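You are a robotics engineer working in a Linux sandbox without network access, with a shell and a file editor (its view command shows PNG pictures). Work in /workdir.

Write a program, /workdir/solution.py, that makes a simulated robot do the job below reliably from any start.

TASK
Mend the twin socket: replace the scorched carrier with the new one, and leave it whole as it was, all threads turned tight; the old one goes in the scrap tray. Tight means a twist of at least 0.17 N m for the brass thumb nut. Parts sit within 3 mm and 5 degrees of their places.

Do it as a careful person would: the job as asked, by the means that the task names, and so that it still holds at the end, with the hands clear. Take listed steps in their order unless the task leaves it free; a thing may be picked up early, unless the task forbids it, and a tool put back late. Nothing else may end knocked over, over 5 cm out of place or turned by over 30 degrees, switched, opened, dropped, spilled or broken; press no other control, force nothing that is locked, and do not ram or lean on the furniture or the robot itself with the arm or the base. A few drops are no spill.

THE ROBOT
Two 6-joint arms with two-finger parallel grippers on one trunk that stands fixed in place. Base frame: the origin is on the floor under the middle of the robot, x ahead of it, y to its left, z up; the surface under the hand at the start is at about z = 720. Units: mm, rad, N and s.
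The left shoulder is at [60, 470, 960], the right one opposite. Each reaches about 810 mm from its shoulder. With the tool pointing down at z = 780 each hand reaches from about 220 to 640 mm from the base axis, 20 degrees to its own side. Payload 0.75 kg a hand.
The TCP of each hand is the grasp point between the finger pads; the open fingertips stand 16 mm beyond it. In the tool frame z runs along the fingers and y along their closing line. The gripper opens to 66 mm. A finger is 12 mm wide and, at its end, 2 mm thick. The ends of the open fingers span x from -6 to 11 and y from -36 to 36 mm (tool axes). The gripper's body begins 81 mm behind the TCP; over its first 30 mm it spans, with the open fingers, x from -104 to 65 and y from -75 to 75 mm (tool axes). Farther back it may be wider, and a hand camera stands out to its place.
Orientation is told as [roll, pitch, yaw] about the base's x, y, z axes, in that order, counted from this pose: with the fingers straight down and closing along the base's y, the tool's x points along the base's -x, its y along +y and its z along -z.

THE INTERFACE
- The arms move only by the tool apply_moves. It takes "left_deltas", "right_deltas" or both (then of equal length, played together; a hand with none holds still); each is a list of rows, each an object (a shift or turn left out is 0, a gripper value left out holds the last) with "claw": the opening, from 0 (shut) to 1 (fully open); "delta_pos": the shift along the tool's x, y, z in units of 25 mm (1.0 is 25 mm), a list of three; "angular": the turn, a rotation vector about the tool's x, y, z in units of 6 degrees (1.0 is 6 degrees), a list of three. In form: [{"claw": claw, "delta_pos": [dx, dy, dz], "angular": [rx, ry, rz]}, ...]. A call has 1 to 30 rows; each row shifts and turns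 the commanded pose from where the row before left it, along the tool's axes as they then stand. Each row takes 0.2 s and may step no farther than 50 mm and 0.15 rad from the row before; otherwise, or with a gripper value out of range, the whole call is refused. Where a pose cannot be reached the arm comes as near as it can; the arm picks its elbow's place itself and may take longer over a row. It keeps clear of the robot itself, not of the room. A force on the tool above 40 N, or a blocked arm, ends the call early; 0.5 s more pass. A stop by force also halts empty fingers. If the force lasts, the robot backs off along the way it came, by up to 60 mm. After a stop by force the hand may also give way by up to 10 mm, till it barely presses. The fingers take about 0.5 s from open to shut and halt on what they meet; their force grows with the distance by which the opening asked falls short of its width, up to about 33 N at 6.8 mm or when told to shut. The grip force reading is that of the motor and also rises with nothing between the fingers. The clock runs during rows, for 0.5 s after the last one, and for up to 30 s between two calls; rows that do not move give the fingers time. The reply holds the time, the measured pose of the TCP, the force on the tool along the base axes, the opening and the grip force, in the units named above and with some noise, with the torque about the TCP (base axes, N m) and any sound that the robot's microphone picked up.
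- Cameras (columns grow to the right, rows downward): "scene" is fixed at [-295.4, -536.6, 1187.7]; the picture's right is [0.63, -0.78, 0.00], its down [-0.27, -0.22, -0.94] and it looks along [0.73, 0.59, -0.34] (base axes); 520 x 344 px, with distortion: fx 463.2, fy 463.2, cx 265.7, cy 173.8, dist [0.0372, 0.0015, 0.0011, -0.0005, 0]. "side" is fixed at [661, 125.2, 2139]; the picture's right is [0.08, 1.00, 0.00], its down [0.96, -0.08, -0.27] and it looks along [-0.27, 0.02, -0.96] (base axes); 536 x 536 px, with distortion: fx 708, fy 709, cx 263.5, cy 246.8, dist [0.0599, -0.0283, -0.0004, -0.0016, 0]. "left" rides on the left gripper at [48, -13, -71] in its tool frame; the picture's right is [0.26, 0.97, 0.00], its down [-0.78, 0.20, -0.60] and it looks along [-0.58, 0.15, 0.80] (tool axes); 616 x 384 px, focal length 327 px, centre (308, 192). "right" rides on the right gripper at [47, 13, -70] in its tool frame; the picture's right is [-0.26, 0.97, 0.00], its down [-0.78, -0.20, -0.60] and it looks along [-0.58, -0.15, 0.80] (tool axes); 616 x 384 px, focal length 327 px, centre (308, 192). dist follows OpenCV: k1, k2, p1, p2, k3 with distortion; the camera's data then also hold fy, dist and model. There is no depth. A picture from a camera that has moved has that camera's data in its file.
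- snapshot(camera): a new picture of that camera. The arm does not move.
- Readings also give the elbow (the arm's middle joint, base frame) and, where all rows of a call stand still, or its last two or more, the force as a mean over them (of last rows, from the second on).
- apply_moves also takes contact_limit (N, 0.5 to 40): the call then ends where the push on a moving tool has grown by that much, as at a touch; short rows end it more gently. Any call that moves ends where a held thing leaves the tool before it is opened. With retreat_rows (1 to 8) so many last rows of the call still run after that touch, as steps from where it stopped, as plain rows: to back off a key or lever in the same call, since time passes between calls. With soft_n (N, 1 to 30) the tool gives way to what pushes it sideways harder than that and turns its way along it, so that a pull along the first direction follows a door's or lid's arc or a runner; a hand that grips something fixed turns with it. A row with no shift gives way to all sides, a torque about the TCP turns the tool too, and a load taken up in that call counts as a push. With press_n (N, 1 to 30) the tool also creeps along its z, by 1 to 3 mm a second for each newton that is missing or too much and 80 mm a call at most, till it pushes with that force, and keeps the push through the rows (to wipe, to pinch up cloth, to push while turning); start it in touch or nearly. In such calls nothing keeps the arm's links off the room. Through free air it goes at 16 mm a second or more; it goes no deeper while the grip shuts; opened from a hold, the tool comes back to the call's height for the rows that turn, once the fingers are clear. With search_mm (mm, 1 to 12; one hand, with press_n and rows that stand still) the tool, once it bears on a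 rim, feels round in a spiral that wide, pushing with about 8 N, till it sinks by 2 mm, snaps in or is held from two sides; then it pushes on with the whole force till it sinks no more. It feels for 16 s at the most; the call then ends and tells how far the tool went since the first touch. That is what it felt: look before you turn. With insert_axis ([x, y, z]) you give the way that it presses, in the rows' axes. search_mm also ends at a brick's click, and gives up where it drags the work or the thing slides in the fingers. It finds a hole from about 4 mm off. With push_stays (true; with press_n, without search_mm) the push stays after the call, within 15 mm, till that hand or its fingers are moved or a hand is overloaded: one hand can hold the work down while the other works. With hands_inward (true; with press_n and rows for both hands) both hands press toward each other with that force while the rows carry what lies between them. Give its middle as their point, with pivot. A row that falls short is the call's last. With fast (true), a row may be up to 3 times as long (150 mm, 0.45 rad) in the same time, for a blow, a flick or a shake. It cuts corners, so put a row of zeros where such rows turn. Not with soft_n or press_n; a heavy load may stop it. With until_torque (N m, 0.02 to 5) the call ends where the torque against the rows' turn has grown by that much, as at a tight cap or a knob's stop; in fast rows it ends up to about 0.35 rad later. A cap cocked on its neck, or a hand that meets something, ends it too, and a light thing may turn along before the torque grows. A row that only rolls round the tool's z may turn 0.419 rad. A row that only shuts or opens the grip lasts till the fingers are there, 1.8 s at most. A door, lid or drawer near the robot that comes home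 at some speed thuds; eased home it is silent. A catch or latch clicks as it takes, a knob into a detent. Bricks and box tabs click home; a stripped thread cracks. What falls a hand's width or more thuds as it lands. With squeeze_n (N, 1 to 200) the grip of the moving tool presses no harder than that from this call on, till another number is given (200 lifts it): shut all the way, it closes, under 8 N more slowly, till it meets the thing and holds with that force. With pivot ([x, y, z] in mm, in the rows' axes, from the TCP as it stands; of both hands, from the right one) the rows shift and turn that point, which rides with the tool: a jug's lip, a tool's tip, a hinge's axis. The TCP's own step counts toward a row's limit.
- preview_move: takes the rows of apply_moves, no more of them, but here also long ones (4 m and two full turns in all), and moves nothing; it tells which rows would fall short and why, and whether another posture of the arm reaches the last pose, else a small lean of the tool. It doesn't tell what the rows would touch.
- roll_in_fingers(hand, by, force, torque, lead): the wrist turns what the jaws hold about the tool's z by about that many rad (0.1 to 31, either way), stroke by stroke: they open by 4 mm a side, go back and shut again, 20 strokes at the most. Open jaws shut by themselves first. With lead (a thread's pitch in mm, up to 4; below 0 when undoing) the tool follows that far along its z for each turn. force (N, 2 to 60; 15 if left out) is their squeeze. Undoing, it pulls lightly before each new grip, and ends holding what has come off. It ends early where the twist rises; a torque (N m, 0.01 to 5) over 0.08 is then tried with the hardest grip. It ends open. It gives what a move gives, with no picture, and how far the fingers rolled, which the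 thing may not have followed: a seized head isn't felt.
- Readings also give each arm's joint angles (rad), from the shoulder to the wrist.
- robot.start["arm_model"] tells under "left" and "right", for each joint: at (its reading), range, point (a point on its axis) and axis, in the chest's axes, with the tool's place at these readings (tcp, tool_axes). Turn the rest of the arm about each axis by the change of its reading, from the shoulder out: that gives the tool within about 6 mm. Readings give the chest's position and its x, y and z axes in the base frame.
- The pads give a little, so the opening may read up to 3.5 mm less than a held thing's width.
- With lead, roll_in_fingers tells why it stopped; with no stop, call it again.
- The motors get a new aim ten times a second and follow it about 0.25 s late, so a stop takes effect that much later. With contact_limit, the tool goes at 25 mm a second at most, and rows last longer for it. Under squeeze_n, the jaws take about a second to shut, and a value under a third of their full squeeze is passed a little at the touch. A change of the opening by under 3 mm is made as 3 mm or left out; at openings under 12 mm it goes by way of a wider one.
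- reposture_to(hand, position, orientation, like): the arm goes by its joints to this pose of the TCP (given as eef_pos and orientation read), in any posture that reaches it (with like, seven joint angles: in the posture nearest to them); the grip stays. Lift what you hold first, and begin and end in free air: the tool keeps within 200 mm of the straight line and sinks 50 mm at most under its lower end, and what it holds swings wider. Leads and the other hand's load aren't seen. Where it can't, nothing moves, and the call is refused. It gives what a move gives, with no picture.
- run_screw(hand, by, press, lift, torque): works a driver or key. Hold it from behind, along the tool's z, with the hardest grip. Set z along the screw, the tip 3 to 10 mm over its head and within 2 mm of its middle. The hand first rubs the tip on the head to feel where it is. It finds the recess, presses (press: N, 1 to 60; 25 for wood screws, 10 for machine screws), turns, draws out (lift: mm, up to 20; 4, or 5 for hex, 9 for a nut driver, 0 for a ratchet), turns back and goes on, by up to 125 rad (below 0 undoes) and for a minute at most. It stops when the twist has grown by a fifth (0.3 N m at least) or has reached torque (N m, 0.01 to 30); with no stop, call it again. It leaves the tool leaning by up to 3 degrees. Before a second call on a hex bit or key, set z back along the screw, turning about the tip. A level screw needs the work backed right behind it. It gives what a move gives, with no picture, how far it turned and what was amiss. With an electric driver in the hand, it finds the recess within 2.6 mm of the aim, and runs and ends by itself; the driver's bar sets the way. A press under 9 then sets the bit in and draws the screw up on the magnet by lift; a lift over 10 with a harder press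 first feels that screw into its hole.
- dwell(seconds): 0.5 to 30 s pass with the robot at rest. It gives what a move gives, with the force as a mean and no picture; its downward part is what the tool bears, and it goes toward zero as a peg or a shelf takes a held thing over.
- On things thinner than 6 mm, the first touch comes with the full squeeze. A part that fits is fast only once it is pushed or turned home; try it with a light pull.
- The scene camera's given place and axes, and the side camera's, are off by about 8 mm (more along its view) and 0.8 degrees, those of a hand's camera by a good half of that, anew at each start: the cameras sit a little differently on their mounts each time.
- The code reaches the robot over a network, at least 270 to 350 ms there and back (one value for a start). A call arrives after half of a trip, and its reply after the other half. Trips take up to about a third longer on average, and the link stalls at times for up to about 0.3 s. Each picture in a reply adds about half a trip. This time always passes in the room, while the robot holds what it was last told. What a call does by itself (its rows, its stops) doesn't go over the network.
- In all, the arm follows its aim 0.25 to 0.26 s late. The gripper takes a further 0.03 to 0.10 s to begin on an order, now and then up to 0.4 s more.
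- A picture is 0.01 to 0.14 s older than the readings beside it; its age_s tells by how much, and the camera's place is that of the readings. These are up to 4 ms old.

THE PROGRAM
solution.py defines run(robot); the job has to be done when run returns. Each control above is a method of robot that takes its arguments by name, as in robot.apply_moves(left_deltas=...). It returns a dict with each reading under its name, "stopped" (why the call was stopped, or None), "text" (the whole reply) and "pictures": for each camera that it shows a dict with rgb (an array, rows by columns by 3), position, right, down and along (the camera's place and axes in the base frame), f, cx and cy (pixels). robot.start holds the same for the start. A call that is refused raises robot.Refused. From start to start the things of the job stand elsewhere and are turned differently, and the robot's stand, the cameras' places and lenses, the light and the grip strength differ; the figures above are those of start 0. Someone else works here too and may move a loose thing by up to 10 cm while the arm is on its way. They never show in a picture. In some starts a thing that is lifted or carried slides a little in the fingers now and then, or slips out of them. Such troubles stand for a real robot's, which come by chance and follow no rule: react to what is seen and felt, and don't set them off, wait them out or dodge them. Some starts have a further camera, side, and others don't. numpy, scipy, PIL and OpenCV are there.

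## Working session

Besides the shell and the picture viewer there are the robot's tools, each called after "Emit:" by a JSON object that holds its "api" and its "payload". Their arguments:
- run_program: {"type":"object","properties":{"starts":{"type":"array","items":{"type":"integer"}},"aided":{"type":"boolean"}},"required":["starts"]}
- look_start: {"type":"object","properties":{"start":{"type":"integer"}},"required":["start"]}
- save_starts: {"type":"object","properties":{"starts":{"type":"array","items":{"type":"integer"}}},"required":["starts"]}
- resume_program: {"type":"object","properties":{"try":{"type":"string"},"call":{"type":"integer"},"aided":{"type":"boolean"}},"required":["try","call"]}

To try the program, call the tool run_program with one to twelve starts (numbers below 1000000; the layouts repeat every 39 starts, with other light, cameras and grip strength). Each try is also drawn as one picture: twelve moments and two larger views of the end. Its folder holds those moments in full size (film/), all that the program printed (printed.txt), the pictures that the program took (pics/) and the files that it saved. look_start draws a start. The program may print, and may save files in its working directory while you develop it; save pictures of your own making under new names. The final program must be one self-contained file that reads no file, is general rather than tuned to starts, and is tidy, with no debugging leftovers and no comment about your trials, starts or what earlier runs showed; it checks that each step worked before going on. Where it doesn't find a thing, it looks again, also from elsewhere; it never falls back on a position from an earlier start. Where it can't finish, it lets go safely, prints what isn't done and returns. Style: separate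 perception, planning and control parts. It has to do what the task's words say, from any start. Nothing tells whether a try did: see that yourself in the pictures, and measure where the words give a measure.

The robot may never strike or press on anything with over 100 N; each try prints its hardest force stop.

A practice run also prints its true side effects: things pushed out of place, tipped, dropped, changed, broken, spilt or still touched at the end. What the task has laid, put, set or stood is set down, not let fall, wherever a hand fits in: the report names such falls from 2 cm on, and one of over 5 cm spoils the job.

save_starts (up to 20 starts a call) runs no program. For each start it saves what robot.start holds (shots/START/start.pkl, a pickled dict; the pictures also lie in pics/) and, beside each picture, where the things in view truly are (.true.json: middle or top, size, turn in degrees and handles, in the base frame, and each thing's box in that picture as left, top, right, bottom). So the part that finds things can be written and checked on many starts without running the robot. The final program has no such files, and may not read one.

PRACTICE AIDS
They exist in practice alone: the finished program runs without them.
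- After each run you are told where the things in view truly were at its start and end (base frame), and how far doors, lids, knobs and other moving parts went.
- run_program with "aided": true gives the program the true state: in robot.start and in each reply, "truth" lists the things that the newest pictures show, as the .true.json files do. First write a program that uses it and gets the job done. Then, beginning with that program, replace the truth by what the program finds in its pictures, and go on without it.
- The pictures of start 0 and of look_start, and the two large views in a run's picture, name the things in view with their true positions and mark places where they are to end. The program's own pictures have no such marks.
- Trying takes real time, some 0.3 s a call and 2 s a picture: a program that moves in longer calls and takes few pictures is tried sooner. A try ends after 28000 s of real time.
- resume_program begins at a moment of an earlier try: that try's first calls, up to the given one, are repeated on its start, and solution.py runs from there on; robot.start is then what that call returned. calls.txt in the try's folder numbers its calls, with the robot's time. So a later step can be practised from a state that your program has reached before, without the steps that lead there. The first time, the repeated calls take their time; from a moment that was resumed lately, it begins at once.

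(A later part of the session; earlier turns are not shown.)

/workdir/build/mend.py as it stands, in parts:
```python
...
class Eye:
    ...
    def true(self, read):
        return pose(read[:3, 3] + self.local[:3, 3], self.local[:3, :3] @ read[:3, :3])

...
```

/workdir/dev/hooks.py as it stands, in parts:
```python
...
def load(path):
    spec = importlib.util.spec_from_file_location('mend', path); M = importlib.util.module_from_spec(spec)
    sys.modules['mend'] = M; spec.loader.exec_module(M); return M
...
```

```bash
cd /workdir && cat src/p2*.py; cat dev/hooks.py
```

```text
# ======================================================================================
# Perception: the parts, and where they are
# ======================================================================================

CORNERS = list(itertools.product((-1, 1), (-1, 1)))
STUD_X, STUD_HEIGHT = 60., 54.
SLOT_Y, SLOT_FLOOR = 9.5, 8.
GUIDE_HEIGHT = 6.
TRAY_FLOOR = 4.

# Kinds of surface in the table map; STRANGE is whatever does not look like bare table.
REDDISH, WHITISH, STRANGE = range(3)


class Part:
    """A thing of the job, with its origin at the middle of its underside and x along its length.

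    local is its pose in its parent, which is another part, an arm, or None for the table.
    marks tell how it shows in the table map: kind of surface, outer size, inner size and weight.
    It is gripped across its width, with the fingertips at tip_height above its underside, and
    it comes clear of its seat when lifted by depth. On its way in it may catch at the heights
    in rims. If it hides its seat when held, the seat is looked at from so far aside.
    """
    marks = ()
    tilt = .15
    blur = spread(.1, .15, .08, .08)
    shows_well = True
    tip_height, opening, squeeze, depth = 4., 58., 20., GUIDE_HEIGHT
    rims, aside = [GUIDE_HEIGHT], 0.
    turns, leans = np.radians([0, 180]), np.radians([-10, 0, 8, 16, 23, 30])

    def __init__(self, name, parent=None, position=(0, 0, 0)):
        self.name, self.parent = name, parent
        self.seat = pose(position)
        self.local = None if parent is None else self.seat

    @property
    def T(self):
        return self.local if self.parent is None else self.parent.T @ self.local

    @property
    def root(self):
        return self.parent.root if isinstance(self.parent, Part) else self

    @property
    def height(self):
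        return self.size[2]

    def corners(self, T):
        """The corners of its underside when it is at T."""
        return apply(T, np.c_[CORNERS, np.zeros(4)] * self.size / 2)


def outlined(kind, length, width):
    return [(kind, (length, width), (0, 0), 1.), (kind, (length + 36, width + 36), (length + 14, width + 14), -.8)]


class Block(Part):
    size = (200., 100., 20.)
    height = size[2] + STUD_HEIGHT + 4
    marks = [(REDDISH, (200, 100), (165, 70), 1.), (WHITISH, (150, 56), (0, 0), .5), (REDDISH, (236, 136), (214, 114), -1.)]
    shapes = ([Box(size=size, rounding=4.5, channel=RED, step=5.)]
              + [Ring((side * 88.3, 0, 20), radius=2.8, channel=DARK, sunk=True) for side in (-1, 1)]
              + [Box((x * 29.6, y * 23.1, 20), size=(19.5, 2.6, GUIDE_HEIGHT), rounding=.8, channel=WHITE) for x, y in CORNERS]
              + [Box((side * 38, 0, 20), size=(2.6, 31, GUIDE_HEIGHT), rounding=.8, channel=WHITE) for side in (-1, 1)]
              + [Cylinder((side * STUD_X, 0, 20), radius=3., height=STUD_HEIGHT) for side in (-1, 1)])


class Cover(Part):
    size = (152., 58., 40.)
    marks = outlined(WHITISH, 152, 58)
    tip_height, opening, squeeze, depth = 20., 66., 25., STUD_HEIGHT
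    rims, aside = [STUD_HEIGHT, 24., 10.], 85.
    shapes = ([Box(size=(152.2, 58.3, 40), rounding=6., channel=WHITE, step=4.)]
              + [Ring((x * 23, y * SLOT_Y, 30.8), radius=2.6, channel=DARK, sunk=True, step=1.5) for x, y in CORNERS])


class Nut(Part):
    size = (24., 24., 12.)
    marks = outlined(STRANGE, 20, 20)
    tip_height, opening, squeeze, depth = 3.8, 36., 33., 8.
    rims, tight = [depth], False
    turns, leans = np.radians(np.arange(0, 360, 45)), [0.]
    shapes = [Cylinder((0, 0, 2.3), radius=12.15, height=8.8, channel=METAL, step=2.),
              Ring((0, 0, 11.1), radius=3.1, channel=METAL, sunk=True, step=1.5)]


class Bar(Part):
    size = (58., 8., 20.)
    marks = outlined(STRANGE, 58, 12)
    tip_height, opening, depth = 11.5, 14.5, 9.
    rims = [depth]
    shapes = ([Box(size=size, rounding=1.5, channel=METAL, step=2.)]
              + [Ring((side * 22.8, 0, 20), radius=2.3, channel=DARK, sunk=True, step=1.5) for side in (-1, 1)]
              + [Ring((0, 0, 20.3), radius=2.6, channel=METAL, sunk=True, step=1.5)])


class NewCarrier(Part):
    size = (72., 42., 17.)
    marks = outlined(WHITISH, 72, 42)
    tilt, aside = 7., 45.
    shapes = ([Box(size=size, rounding=1.3, channel=WHITE, step=2.5)]
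              + [Line(a=(-30, s * SLOT_Y + y * 4.8, 17), b=(30, s * SLOT_Y + y * 4.8, 17), out=-y * Y,
                      channel=LIGHT, sunk=True, step=2.5) for s, y in CORNERS]
              + [Line(a=(x * 30, s * SLOT_Y - 4, 17), b=(x * 30, s * SLOT_Y + 4, 17), out=-x * X,
                      channel=LIGHT, sunk=True, step=1.5) for s, x in CORNERS])


class OldCarrier(Part):
    size = NewCarrier.size
    marks = outlined(STRANGE, 72, 42)
    shows_well = False
    shapes = [Box(size=size, rounding=.4, channel=YELLOW, step=2.5)]


class Tray(Part):
    size = (140., 110., 28.)
    marks = outlined(REDDISH, 134, 104) + [(WHITISH, (134, 104), (0, 0), -1.)]
    blur = spread(3, 4, 3, 2)
    shapes = [Box(size=size, rounding=2., channel=RED, step=6., solid=False)]


class Eye:
    """A hand camera: how it sits on the tool, and how far the tool's true pose is from its reading."""

    def __init__(self, picture, tool_read, width):
        view = View(picture)
        self.stated_mount = inverse(view.stated) @ tool_read
        self.mount = self.fit_mount(view, width)
        self.local = np.eye(4)
        self.last_read = tool_read

    def fit_mount(self, view, width):
        """The tool's pose in the camera, from the outline of the fingers."""
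        lines = []
        for side in (-1, 1):
            for a, b, out, step in (((8.18, 3.26, 14), (13.93, 14.97, -14), (1, 1, 0), 1.),
                                    ((6, -.13, 17.08), (-2, .02, 16.42), (0, -.3, 1), .6),
                                    ((-3.1, .21, 14), (-12.96, 2.87, -14), (-1, -1, 0), 1.)):
                a, b, out = np.array([a + Y * width / 2, b + Y * width / 2, out]) * [1, side, 1]
                lines.append(Line(a=a, b=b, out=out, channel=DARK, step=step))
        fit = locate(view, moved(lines, self.stated_mount), np.eye(4), spread(4.5, 4.5, .25, .25), swell=.3)
        return fit.T @ self.stated_mount if fit.good else self.stated_mount

    def true(self, read):
        return pose(read[:3, 3] + self.local[:3, 3], self.local[:3, :3] @ read[:3, :3])

    def as_read(self, T):
        """The readings for one true pose or for an array of them."""
        read = np.array(T)
        read[..., :3, 3] -= self.local[:3, 3]
        read[..., :3, :3] = self.local[:3, :3].T @ read[..., :3, :3]
        return read

    def view(self, picture, width):
        view = View(picture)
        for side, piece in itertools.product((-1, 1), FINGER_PIECES):
            view.mask(apply(self.mount, (np.array(piece) + Y * width / 2) * [1, side, 1]))
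        view.eye, view.tool_read = self, view.stated @ self.stated_mount
        return view


class TableMap:
    """What some views show of a level plane, as a grid over x and y."""
    CELL = 3.
    POINTS = np.stack(np.meshgrid(np.arange(120, 700, CELL), np.arange(-480, 680, CELL), indexing='ij'), -1)

    def __init__(self, views, height):
        points = np.dstack([self.POINTS, np.full(self.POINTS.shape[:2], height)])
        total, weights = 0, 1e-12
        for view in views:
            local = apply(inverse(view.camera), points)
            uv = view.project(local).astype(np.float32)
            steepness = (view.camera[2, 3] - height) / norm(local)
            weight = view.sees(uv) * (local[..., 2] > 0) * (steepness > .5) * steepness ** 16
            colours = cv2.remap(cv2.GaussianBlur(view.rgb, (0, 0), 1.), uv[..., 0], uv[..., 1], cv2.INTER_LINEAR)
            total = total + self.surfaces(colours, colours[weight > 0]) * weight[..., None]
            weights = weights + weight
        self.kinds = (total / weights[..., None]).astype(np.float32)
        self.seen = weights > 1e-9

    @staticmethod
    def surfaces(colours, seen):
        grey = seen[(np.ptp(seen, axis=1) < .25 * seen.max(1)) & (seen.max(1) > 35)]
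        r, g, b = np.moveaxis((colours + 6) / (np.median(grey, axis=0) + 6 if len(grey) else 110), -1, 0)
        warm, yellow, least = (r - g) / (r + g), (g - b) / (g + b), np.minimum(np.minimum(r, g), b)
        reddish = np.clip((warm - .08) / .08, 0, 1) * np.clip((.4 - yellow) / .1, 0, 1)
        whitish = np.clip((least - 1.2) / .3, 0, 1)
        strange = np.maximum(np.clip((np.hypot(warm, yellow) - .05) / .05, 0, 1), np.clip((least - 1.4) / .3, 0, 1))
        return np.dstack([reddish, whitish, strange])

    @classmethod
    def covered(cls, part, T, margin):
        """The cells under a part at the pose T."""
        local = (cls.POINTS - T[:2, 3]) @ T[:2, :2]
        return (np.abs(local) < np.array(part.size[:2]) / 2 + margin).all(-1)

    @classmethod
    def stamp(cls, size, yaw, radius):
        """A rectangle turned by yaw, as a square patch of cells."""
        steps = np.arange(-int(radius / cls.CELL) - 1, int(radius / cls.CELL) + 2) * cls.CELL
        local = np.stack(np.meshgrid(steps, steps, indexing='ij'), -1) @ turn(UP * yaw)[:2, :2]
        return np.clip((np.array(size) / 2 - np.abs(local)).min(-1) / cls.CELL + .5, 0, 1) * (size[0] > 0)

    def candidates(self, part, others):
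        """The places and yaws at which the map looks most like the part, best first."""
        kinds = self.kinds.copy()
        for other in others:
            kinds[self.covered(other, other.T, 8)] = 0
        yaws, scores = np.radians(np.arange(0, 180, 6)), []
        for yaw in yaws:
            score = 0
            for kind, outer, inner, weight in part.marks:
                ring = self.stamp(outer, yaw, norm(outer) / 2) - self.stamp(inner, yaw, norm(outer) / 2)
                score = score + cv2.filter2D(kinds[..., kind], -1, ring * weight / ring.sum(), borderType=cv2.BORDER_CONSTANT)
            scores.append(score)
        best, found = np.max(scores, axis=0), []
        while len(found) < 4 and best.max() > .15:
            cell = np.unravel_index(best.argmax(), best.shape)
            found.append((self.POINTS[cell], yaws[np.argmax(scores, axis=0)[cell]]))
            best[norm(self.POINTS - self.POINTS[cell]) < max(20, part.size[1] / 2)] = 0
        return found


class Scene:
    """The parts and the two eyes. One Kalman filter holds the eyes' errors and the poses on the table."""

    def __init__(self, eyes):
        top = Block.size[2]
        self.block, self.tray, self.new = Block('socket'), Tray('scrap tray'), NewCarrier('new carrier')
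        self.old = OldCarrier('scorched carrier', self.block, UP * top)
        self.cover = Cover('cover', self.block, UP * top)
        self.bars = [Bar('contact bar', self.old, (0, side * SLOT_Y, SLOT_FLOOR)) for side in (-1, 1)]
        self.nuts = [Nut('thumb nut', self.block, (side * STUD_X, 0, top + Cover.size[2])) for side in (-1, 1)]
        self.parts = [self.block, self.tray, self.new, self.old, self.cover] + self.bars + self.nuts
        self.bodies = list(eyes) + self.parts
        self.doubt = np.zeros((6 * len(self.bodies),) * 2)
        for eye in eyes:
            self.loosen(eye, spread(3, 4, 2.5, 3.5))

    def slot(self, body):
        index = 6 * self.bodies.index(body)
        return slice(index, index + 6)

    def loosen(self, body, doubt):
        self.doubt[self.slot(body), self.slot(body)] += doubt

    def lay(self, part, T, doubt):
        """Notes that a part lies on the table at T."""
        part.parent, part.local = None, T
        self.doubt[self.slot(part)], self.doubt[:, self.slot(part)] = 0, 0
        self.loosen(part, doubt)

    def known(self):
        return [part for part in self.parts if part.root.local is not None]

    def standing(self):
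        return [part for part in self.known() if part.parent is None]

    def family(self, part):
        """A part and all that rides on it."""
        return [part] + [member for child in self.parts if child.parent is part for member in self.family(child)]

    def model(self, part):
        shapes = list(part.shapes)
        for child in self.parts:
            if child.parent is part:
                own = moved(self.model(child), child.local)
                for shape in own[:0 if child.shows_well else len(child.shapes)]:
                    shape.channel = None
                shapes += own
        return shapes

    def blockers(self, view, part):
        """The shapes of all other parts, in the camera's frame."""
        family, camera = self.family(part), inverse(view.camera)
        return [shape for other in self.known() if other not in family
                for shape in moved([shape for shape in other.shapes if shape.solid], camera @ other.T)]

    def account_for_travel(self, view):
        """An eye's error changes with the arm's posture."""
        way = gap(view.eye.last_read, view.tool_read)
        far, turned = min(norm(way[:3]), 300), min(norm(way[3:]), 2)
        view.eye.last_read = view.tool_read
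        shift, tilt = .1 + .008 * far + 1.2 * turned, .04 + .0015 * far + .3 * turned
        self.loosen(view.eye, spread(shift, shift, tilt, tilt))

    def sensitivity(self, view, part):
        """How the part's pose in the camera, in the part's axes, follows from the filter's state."""
        H, R = np.zeros((6, len(self.doubt))), np.kron(np.eye(2), part.T[:3, :3].T)
        lever = np.eye(6)
        lever[:3, 3:] = np.cross(part.T[:3, 3] - view.eye.true(view.tool_read)[:3, 3], np.eye(3))
        H[:, self.slot(part)], H[:, self.slot(view.eye)] = R, -R @ lever
        return H

    def absorb(self, view, part, fit):
        H = self.sensitivity(view, part)
        expected = H @ self.doubt @ H.T + part.blur
        gain = self.doubt @ H.T @ np.linalg.inv(np.eye(6) + fit.info @ expected)
        step = gain @ (fit.info @ offset(inverse(view.camera) @ part.T, fit.T) + fit.pull)
        self.doubt -= gain @ fit.info @ H @ self.doubt
        self.doubt = (self.doubt + self.doubt.T) / 2
        for body in self.bodies:
            if body.local is not None and getattr(body, 'parent', None) is None:
                body.local = stepped(body.local, step[self.slot(body)])

    def track(self, view, part):
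        """Fits a part on the table, with all that rides on it, where it is expected; tells whether it is there."""
        self.account_for_travel(view)
        H = self.sensitivity(view, part)
        doubt = 2 * H @ self.doubt @ H.T + spread(.5, .5, .25, .25) + part.blur
        model, expected, blockers = self.model(part), inverse(view.camera) @ part.T, self.blockers(view, part)
        fit = locate(view, model, expected, doubt, blockers)
        if fit.share < .7:
            wider = locate(view, model, expected, doubt + spread(15, 0, 0, 8), blockers)
            if wider.good and wider.share > max(.6, fit.share + .1):
                self.loosen(part, spread(30, 0, 0, 15))
                fit = wider
        if fit.good:
            self.absorb(view, part, fit)
        return fit.good

    def measure(self, view, part, doubt):
        """Fits a part that rides on another or in a hand; tells whether it is there."""
        fit = locate(view, self.model(part), inverse(view.camera) @ part.T, doubt, self.blockers(view, part))
        if fit.good:
            part.local = inverse(part.parent.T) @ view.camera @ fit.T
        return fit.good

    def search(self, views, part):
        """Looks for a part anywhere on the table that the views show; tells whether it was found."""
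        others = [other for other in self.standing() if other is not part]
        model, best = self.model(part), None
        for eye in {view.eye: None for view in views}:
            own = [view for view in views if view.eye is eye]
            for place, yaw in TableMap(own, TABLE + .8 * part.size[2]).candidates(part, others):
                if part.local is not None and np.cos(yaw - yaw_of(part.T)) < 0:
                    yaw += np.pi
                T = level(np.r_[place, TABLE], yaw)
                view = max(own, key=lambda view: len(Outline(view, model, inverse(view.camera) @ T).points))
                fit = locate(view, model, inverse(view.camera) @ T, spread(7, 6, max(3, part.tilt), 5), self.blockers(view, part))
                if fit.good and fit.share > .55 and (best is None or fit.score > best[0].score):
                    best = fit, view
        if best is None:
            return False
        fit, view = best
        T = view.camera @ fit.T
        self.lay(part, level(np.r_[T[:2, 3], TABLE + part.tilt / 2], yaw_of(T)), spread(100, .2 + part.tilt / 2, part.tilt, 30))
        self.account_for_travel(view)
        self.absorb(view, part, fit)
        return True


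"""Development hooks: trace, overlays, checkpoints."""
import sys, pickle, time, functools, traceback, importlib.util
import numpy as np, cv2
np.set_printoptions(precision=1, suppress=True, linewidth=220)
def load(path):
    spec = importlib.util.spec_from_file_location('mend', path); M = importlib.util.module_from_spec(spec)
    sys.modules['mend'] = M; spec.loader.exec_module(M); return M
class S: n = 0; depth = 0; link = None; view = None; pic = 0; job = None; fits = []; step = 0; t0 = time.time(); first = 0
CALIBRATE = True
NAMES = {'socket': 'socket block', 'cover': 'socket cover', 'thumb nut': 'brass thumb nut'}
def tr(*a):
    t = S.link.readings['time_s'] if S.link else 0
    with open('trace.txt', 'a') as f: print('%4d %6.1f' % (S.n, t), ' ' * S.depth, *a, file=f)
def truth(part):
    ts = [t for t in S.link.readings.get('truth', []) if t['name'] == NAMES.get(part.name, part.name) and 'centre' in t]
    if not ts or part.root.local is None: return ''
    T = part.T; c = T[:3, 3] + T[:3, 2] * (37 if part.name == 'socket' else part.size[2] / 2)
    t = min(ts, key=lambda t: np.linalg.norm(c - t['centre']))
    dy = (np.degrees(np.arctan2(T[1, 0], T[0, 0])) - t['yaw'] + 90) % 180 - 90
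    return 'TRUE %s y%d t%d err %s %.1f' % ([int(v) for v in t['centre']], t['yaw'], t['tilt'], c - t['centre'], dy)
def fmt(a):
    if isinstance(a, np.ndarray): return str(a[:3, 3] if a.shape == (4, 4) else a) if a.size <= 16 else '..'
    if isinstance(a, (float, np.floating)): return '%.2f' % a
    if isinstance(a, (list, tuple)): return '[..]' if len(a) > 3 else '(' + ','.join(map(fmt, a)) + ')'
    return getattr(a, 'side', None) or getattr(a, 'name', None) or (str(a) if isinstance(a, (int, str, bool, np.bool_, type(None))) else type(a).__name__)
def state(arm):
    r = arm.reading
    return '%s at %s q7 %.2f F %s Mz %.2f w %.1f' % (arm.side[0], arm.T[:3, 3], r('joint angles')[6], np.array(r('ft_force')), r('moment')[2], arm.width)
def flush():
    if S.view is None: return
    v = S.view; im = cv2.resize(v.rgb.astype(np.uint8), None, fx=1.5, fy=1.5, interpolation=cv2.INTER_CUBIC); lab = v.label
    for name, f in S.fits:
        lab += ' %s %.2f' % (name[:9], f.share)
        if not f.count: continue
        for uv, h in zip(v.project(f.outline.points @ f.T[:3, :3].T + f.T[:3, 3]), f.hit):
            x, y = ((uv + .5) * 1.5).astype(int); im[max(y, 0):max(y + 2, 0), max(x, 0):max(x + 2, 0)] = (0, 200, 255) if h > .4 else (255, 0, 255)
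    cv2.putText(im, lab[:90], (4, 566), 0, .6, (255, 255, 0), 2)
    cv2.imwrite('v%03d.jpg' % v.index, im[..., ::-1], [1, 88])
def install(M):
    call0 = M.Link.call
    def call(self, control, **k):
        S.link = self; r = call0(self, control, **k); S.n += 1
        with open('log.pkl', 'ab') as f: pickle.dump((S.n, control, k, {a: b for a, b in r.items() if a != 'pictures'}), f)
        if r.get('stopped'): tr('STOP', r['stopped'])
        for l in r['text'].split('\n'):
            if 'sound' in l or 'heard' in l: tr('SOUND', l)
        return r
    M.Link.call = call
    M.Link.__getstate__ = lambda self: {'readings': None}
    look0 = M.Arm.look
    def look(self):
        flush(); v = look0(self); S.pic += 1; v.index = S.pic; v.label = '%d c%d' % (S.pic, S.n); S.view = v; S.fits = []
        tr('look', S.pic, state(self))
        with open('views.pkl', 'ab') as f: pickle.dump((S.pic, S.n, self.side, {k: x for k, x in S.link.readings.items() if k != 'pictures'}, v.stated, v.focal, v.rgb.astype(np.uint8), pickle.dumps(S.job)), f)
        return v
    M.Arm.look = look
    locate0 = M.locate
    def locate(view, *a, **k):
        f = locate0(view, *a, **k); S.last = f; S.lastview = view; return f
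    M.locate = locate
    def seeing(name):
        f0 = getattr(M.Scene, name)
        def f(self, view, part, *a, **k):
            before = part.local; S.last = None; t = time.time()
            ok = f0(self, view, part, *a, **k)
            fit = S.last
            if fit is not None and name != 'search' and S.lastview is S.view: S.fits.append((part.name, fit)); flush()
            d = '' if before is None or part.local is None else np.array(M.offset(before, part.local) * [1, 1, 1, 57.3, 57.3, 57.3])
            eye = getattr(view, 'eye', None)
            e = 'eye %s' % (M.gap(np.eye(4), eye.local) * [1, 1, 1, 57.3, 57.3, 57.3]) if name == 'track' else 'local %s' % (M.gap(np.eye(4), part.local)[:3]) if part.local is not None else ''
            tr(name, part.name, 'ok' if ok else 'FAIL', '%.2f/%d' % (fit.share, fit.count) if fit else '', 'd', d, e, truth(part))
            return ok
        setattr(M.Scene, name, f)
    for n in ('track', 'measure', 'search'): seeing(n)
    def traced(cls, name, after=None, enter=True):
        f0 = getattr(cls, name)
        @functools.wraps(f0)
        def f(self, *a, **k):
            n0 = S.n
            if enter: tr('>' + name, *map(fmt, a))
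            S.depth += 1
            try: r = f0(self, *a, **k)
            finally: S.depth -= 1
            if after: after(self, a, k, r, S.n - n0)
            return r
        setattr(cls, name, f)
    for cls in (M.Handler, M.Job):
        for n, v in list(vars(cls).items()):
            if callable(v) and not isinstance(v, staticmethod) and not n.startswith('_') and n not in ('steps', 'holder', 'observe', 'check_load', 'carry_out', 'go', 'grip_nut', 'shut_on', 'take', 'check_grip', 'stroke'): traced(cls, n)
    def held(arm): return truth(arm.held) if arm.held is not None else ''
    traced(M.Arm, 'settle', lambda s, a, k, r, n: n and tr('settle', n, 'left', M.gap(s.T, a[0]) * [1, 1, 1, 1e3, 1e3, 1e3]), False)
    traced(M.Arm, 'lower', lambda s, a, k, r, n: tr('lower', n, 'left', -M.gap(s.T, a[0]) * [1, 1, 1, 1e3, 1e3, 1e3], state(s), held(s)), False)
    traced(M.Arm, 'travel', lambda s, a, k, r, n: tr('travel', n, 'h %.0f' % a[1], 'left', M.gap(s.T, a[0])[:3], 'posture', np.array(s.kinematics.posture(s.read)), state(s)), False)
    traced(M.Arm, 'grip', lambda s, a, k, r, n: tr('grip', a[0], state(s)), False)
    traced(M.Arm, 'rise', lambda s, a, k, r, n: tr('rise %.0f' % a[0], state(s), held(s)), False)
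    traced(M.Job, 'stroke', lambda s, a, k, r, n: tr('stroke', n, r, state(a[0]), truth(a[1])[:28], truth(S.job.scene.block)[:28]), False)
    traced(M.Job, 'wrench', lambda s, a, k, r, n: tr('wrenched', n, '%.2f' % r, truth(a[1])[:28], truth(S.job.scene.block)[:28]), False)
    def rel(arm):
        if arm.held is None or not hasattr(S, 'seat'): return ''
        return M.offset(S.onto.T @ S.seat, arm.held.T) * [1, 1, 1, 57, 57, 57]
    aim0 = M.Handler.aim
    def aim(self, arm, onto, seat): S.onto, S.seat = onto, seat; return aim0(self, arm, onto, seat)
    M.Handler.aim = aim
    traced(M.Arm, 'dip', lambda s, a, k, r, n: s.held and tr('dip', rel(s), 'Fz %.0f' % s.reading('ft_force')[2], held(s)[:30]), False)
    traced(M.Arm, 'stir', lambda s, a, k, r, n: tr('stir', rel(s), 'Fz %.0f' % s.reading('ft_force')[2], held(s)[:30], truth(S.job.scene.block)[:24]), False)
    letgo0 = M.Handler.let_go
    def let_go(self, arm):
        part = arm.held
        if part.parent is not None and part.parent is not self.scene.tray and CALIBRATE:
            saved = pickle.dumps((self.scene.doubt, [b.local for b in self.scene.bodies], arm.eye.last_read)); parent, seat = part.parent, part.local
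            part.parent, part.local = arm, S.local; tr('seated by aim', part.name, rel(arm), held(arm)[:30])
            view = arm.look(); self.check_load(arm, view); self.scene.track(view, parent.root); tr('seated by look', part.name, rel(arm))
            self.scene.doubt, locs, arm.eye.last_read = pickle.loads(saved); part.parent = parent
            for b, l in zip(self.scene.bodies, locs): b.local = l
        return letgo0(self, arm)
    M.Handler.let_go = let_go
    rim0 = M.Handler.pass_rim
    def pass_rim(self, arm, rim): S.local = arm.held.local; return rim0(self, arm, rim)
    M.Handler.pass_rim = pass_rim
    for n in ('grasp', 'parking', 'socket_shift'): traced(M.Planner, n, lambda s, a, k, r, c, n=n: tr('plan', n, fmt(r), 'lean %.0f' % np.degrees(np.arccos(-r[2][2, 2])) if n == 'grasp' else ''), False)
    init0 = M.Job.__init__
    def init(self, robot):
        init0(self, robot); S.job = self; S.link = self.link
    M.Job.__init__ = init
    carry0 = M.Job.carry_out
    def carry(self, step):
        pickle.dump((self, S.n, S.step, S.pic), open('ck%02d.pkl' % S.step, 'wb'))
        tr('=== STEP', S.step, 'call', S.n, 'real %.0f cpu %.0f' % (time.time() - S.t0, time.process_time())); S.step += 1
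        return carry0(self, step)
    M.Job.carry_out = carry
    T0 = M.Trouble.__init__
    def tinit(self, *a): T0(self, *a); tr('!!! TROUBLE', *a)
    M.Trouble.__init__ = tinit
def restore(robot, path):
    job, S.n, S.step, S.pic = pickle.load(open('/workdir/runs/' + path + '.pkl', 'rb'))
    job.link.robot, job.link.readings = robot, robot.start; S.job, S.link = job, job.link
    return job
def resume(M, robot, path, last=None):
    job = restore(robot, path); first = S.step; steps0 = M.Job.steps
    M.Job.steps = lambda self: steps0(self)[first:last]
    cls = M.Job
    def once(robot): M.Job = cls; return job
    M.Job = once
    try: M.run(robot)
    finally: M.Job = cls; flush()
```

```bash
cd /workdir && ls tools dev shots | head -80 | tr '\n' ' '; echo; cat tools/sum.py tools/g.sh; ls shots/29 shots/29/pics; python3 -c "
import json;d=json.load(open('shots/29/pics/000_scene.true.json'));print(str(d)[:1500])"
```

```text
dev: __pycache__ arm0.py ctl.py exp1.py exp2.py exp3.py exp4.py hooks.py kin.py models.py vis.py  shots: 0 1 10 11 12 13 14 15 16 17 18 19 2 20 21 22 23 24 25 26 27 28 29 3 30 31 32 33 34 35 36 37 38 4 5 6 7 8 9  tools: build.sh cal2.py calib.py ed.py g.sh layouts.pkl ld.py mk.sh mont.py ortho.py reach.py show.py sum.py summ.py t.py v.py 
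"""sum.py RUN : one line per start with the calls per step, and the troubles"""
import sys,glob,re
for d in sorted(glob.glob('/workdir/runs/%s*'%sys.argv[1]),key=lambda d:int(d.split('start')[-1])):
    try: L=open(d+'/trace.txt').read().split('\n')
    except: continue
    steps=[(int(l.split()[0]),l.split()[4]) for l in L if '=== STEP' in l]; last=[l for l in L if l.strip()][-1].split()
    ends=[s[0] for s in steps[1:]]+[int(last[0])]
    print(d.split('_')[-1],' '.join('%s:%d'%(s[1],e-s[0]) for s,e in zip(steps,ends)),'| calls',last[0],'t',last[1])
    st=None;out=[]
    for l in L:
        if '=== STEP' in l: st=l.split()[4]
        if 'TROUBLE' in l: out.append('[%s c%s] %s'%(st,l.split()[0],re.sub(r'stopped in row \d+ \(\w+ hand\): |the |; the commanded.*','',l.split('TROUBLE')[1].strip())[:48]))
    if out: print('   ','; '.join(out[:int(sys.argv[2]) if len(sys.argv)>2 else 8]))
    for l in open(d+'/printed.txt').read().split('\n'):
        if l.startswith('Cannot') or 'Error' in l: print('    ',l.split('Not done')[0][:150])
#!/bin/bash
# g.sh run regex [from to] : compact grep of a trace
awk -v a=${3:-0} -v b=${4:-99999} '$1>=a && $1<=b' /workdir/runs/$1*/trace.txt | grep -E "$2" | sed -E 's/ +/ /g; s/\[ /[/g; s/ \]/]/g; s/^ ?([0-9]+) [0-9.]+ /\1 /; s/-0\. /0 /g; s/\. / /g; s/\.\]/]/g' | cut -c1-${W:-220}
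shots/29:
pics
start.pkl

shots/29/pics:
000_left.json
000_left.png
000_left.true.json
000_right.json
000_right.png
000_right.true.json
000_scene.json
000_scene.png
000_scene.true.json
000_side.json
000_side.png
000_side.true.json
{'time_s': 0.0, 'things': [{'name': 'socket block', 'centre': [223.0, 104.0, 757.0], 'size': [200.0, 100.0, 74.0], 'yaw': -91.0, 'tilt': 0, 'foot_top_z': [720.0, 794.0], 'box': [286, 177, 339, 248]}, {'name': 'new carrier', 'centre': [317.0, 350.0, 734.0], 'size': [72.0, 42.0, 17.0], 'yaw': -142.0, 'tilt': 0, 'foot_top_z': [726.0, 743.0], 'box': [222, 262, 271, 296]}, {'name': 'socket cover', 'centre': [223.0, 104.0, 760.0], 'size': [152.0, 58.0, 40.0], 'yaw': -91.0, 'tilt': 0, 'foot_top_z': [740.0, 780.0], 'box': [298, 180, 335, 232]}, {'name': 'brass thumb nut', 'centre': [223.0, 164.0, 786.0], 'size': [25.0, 25.0, 13.0], 'yaw': -91.0, 'tilt': 0, 'foot_top_z': [780.0, 793.0], 'box': [308, 200, 321, 210]}, {'name': 'brass thumb nut', 'centre': [222.0, 44.0, 786.0], 'size': [25.0, 25.0, 13.0], 'yaw': -91.0, 'tilt': 0, 'foot_top_z': [780.0, 793.0], 'box': [315, 176, 327, 185]}, {'name': 'scrap tray', 'top': [336.0, -207.0, 724.0], 'size': [134.0, 104.0], 'yaw': -97.0}, {'name': 'spares board', 'centre': [347.0, 311.0, 723.0], 'size': [120.0, 90.0, 6.0], 'yaw': -85.0, 'tilt': 0, 'foot_top_z': [720.0, 726.0], 'box': [203, 248, 264, 293]}, {'name': 'leaflet', 'centre': [611.0, 319.0, 853.0], 'size': [420.0, 193.0, 265.0], 'yaw': -99.0, 'tilt': 0, 'foot_top_z': [720.0, 985.0], 'box': [-2, 88, 197, 350]}, {'name': 'clothes peg', 'centre': [310.0, -20.0, 725.0], 'size': [72.0, 12.0, 10.0], 'yaw': -85.0, 'tilt': 0, 'foot_top_z': [720.0, 730.0], 'box': [282, 182, 289, 198]}, {'name': 
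```

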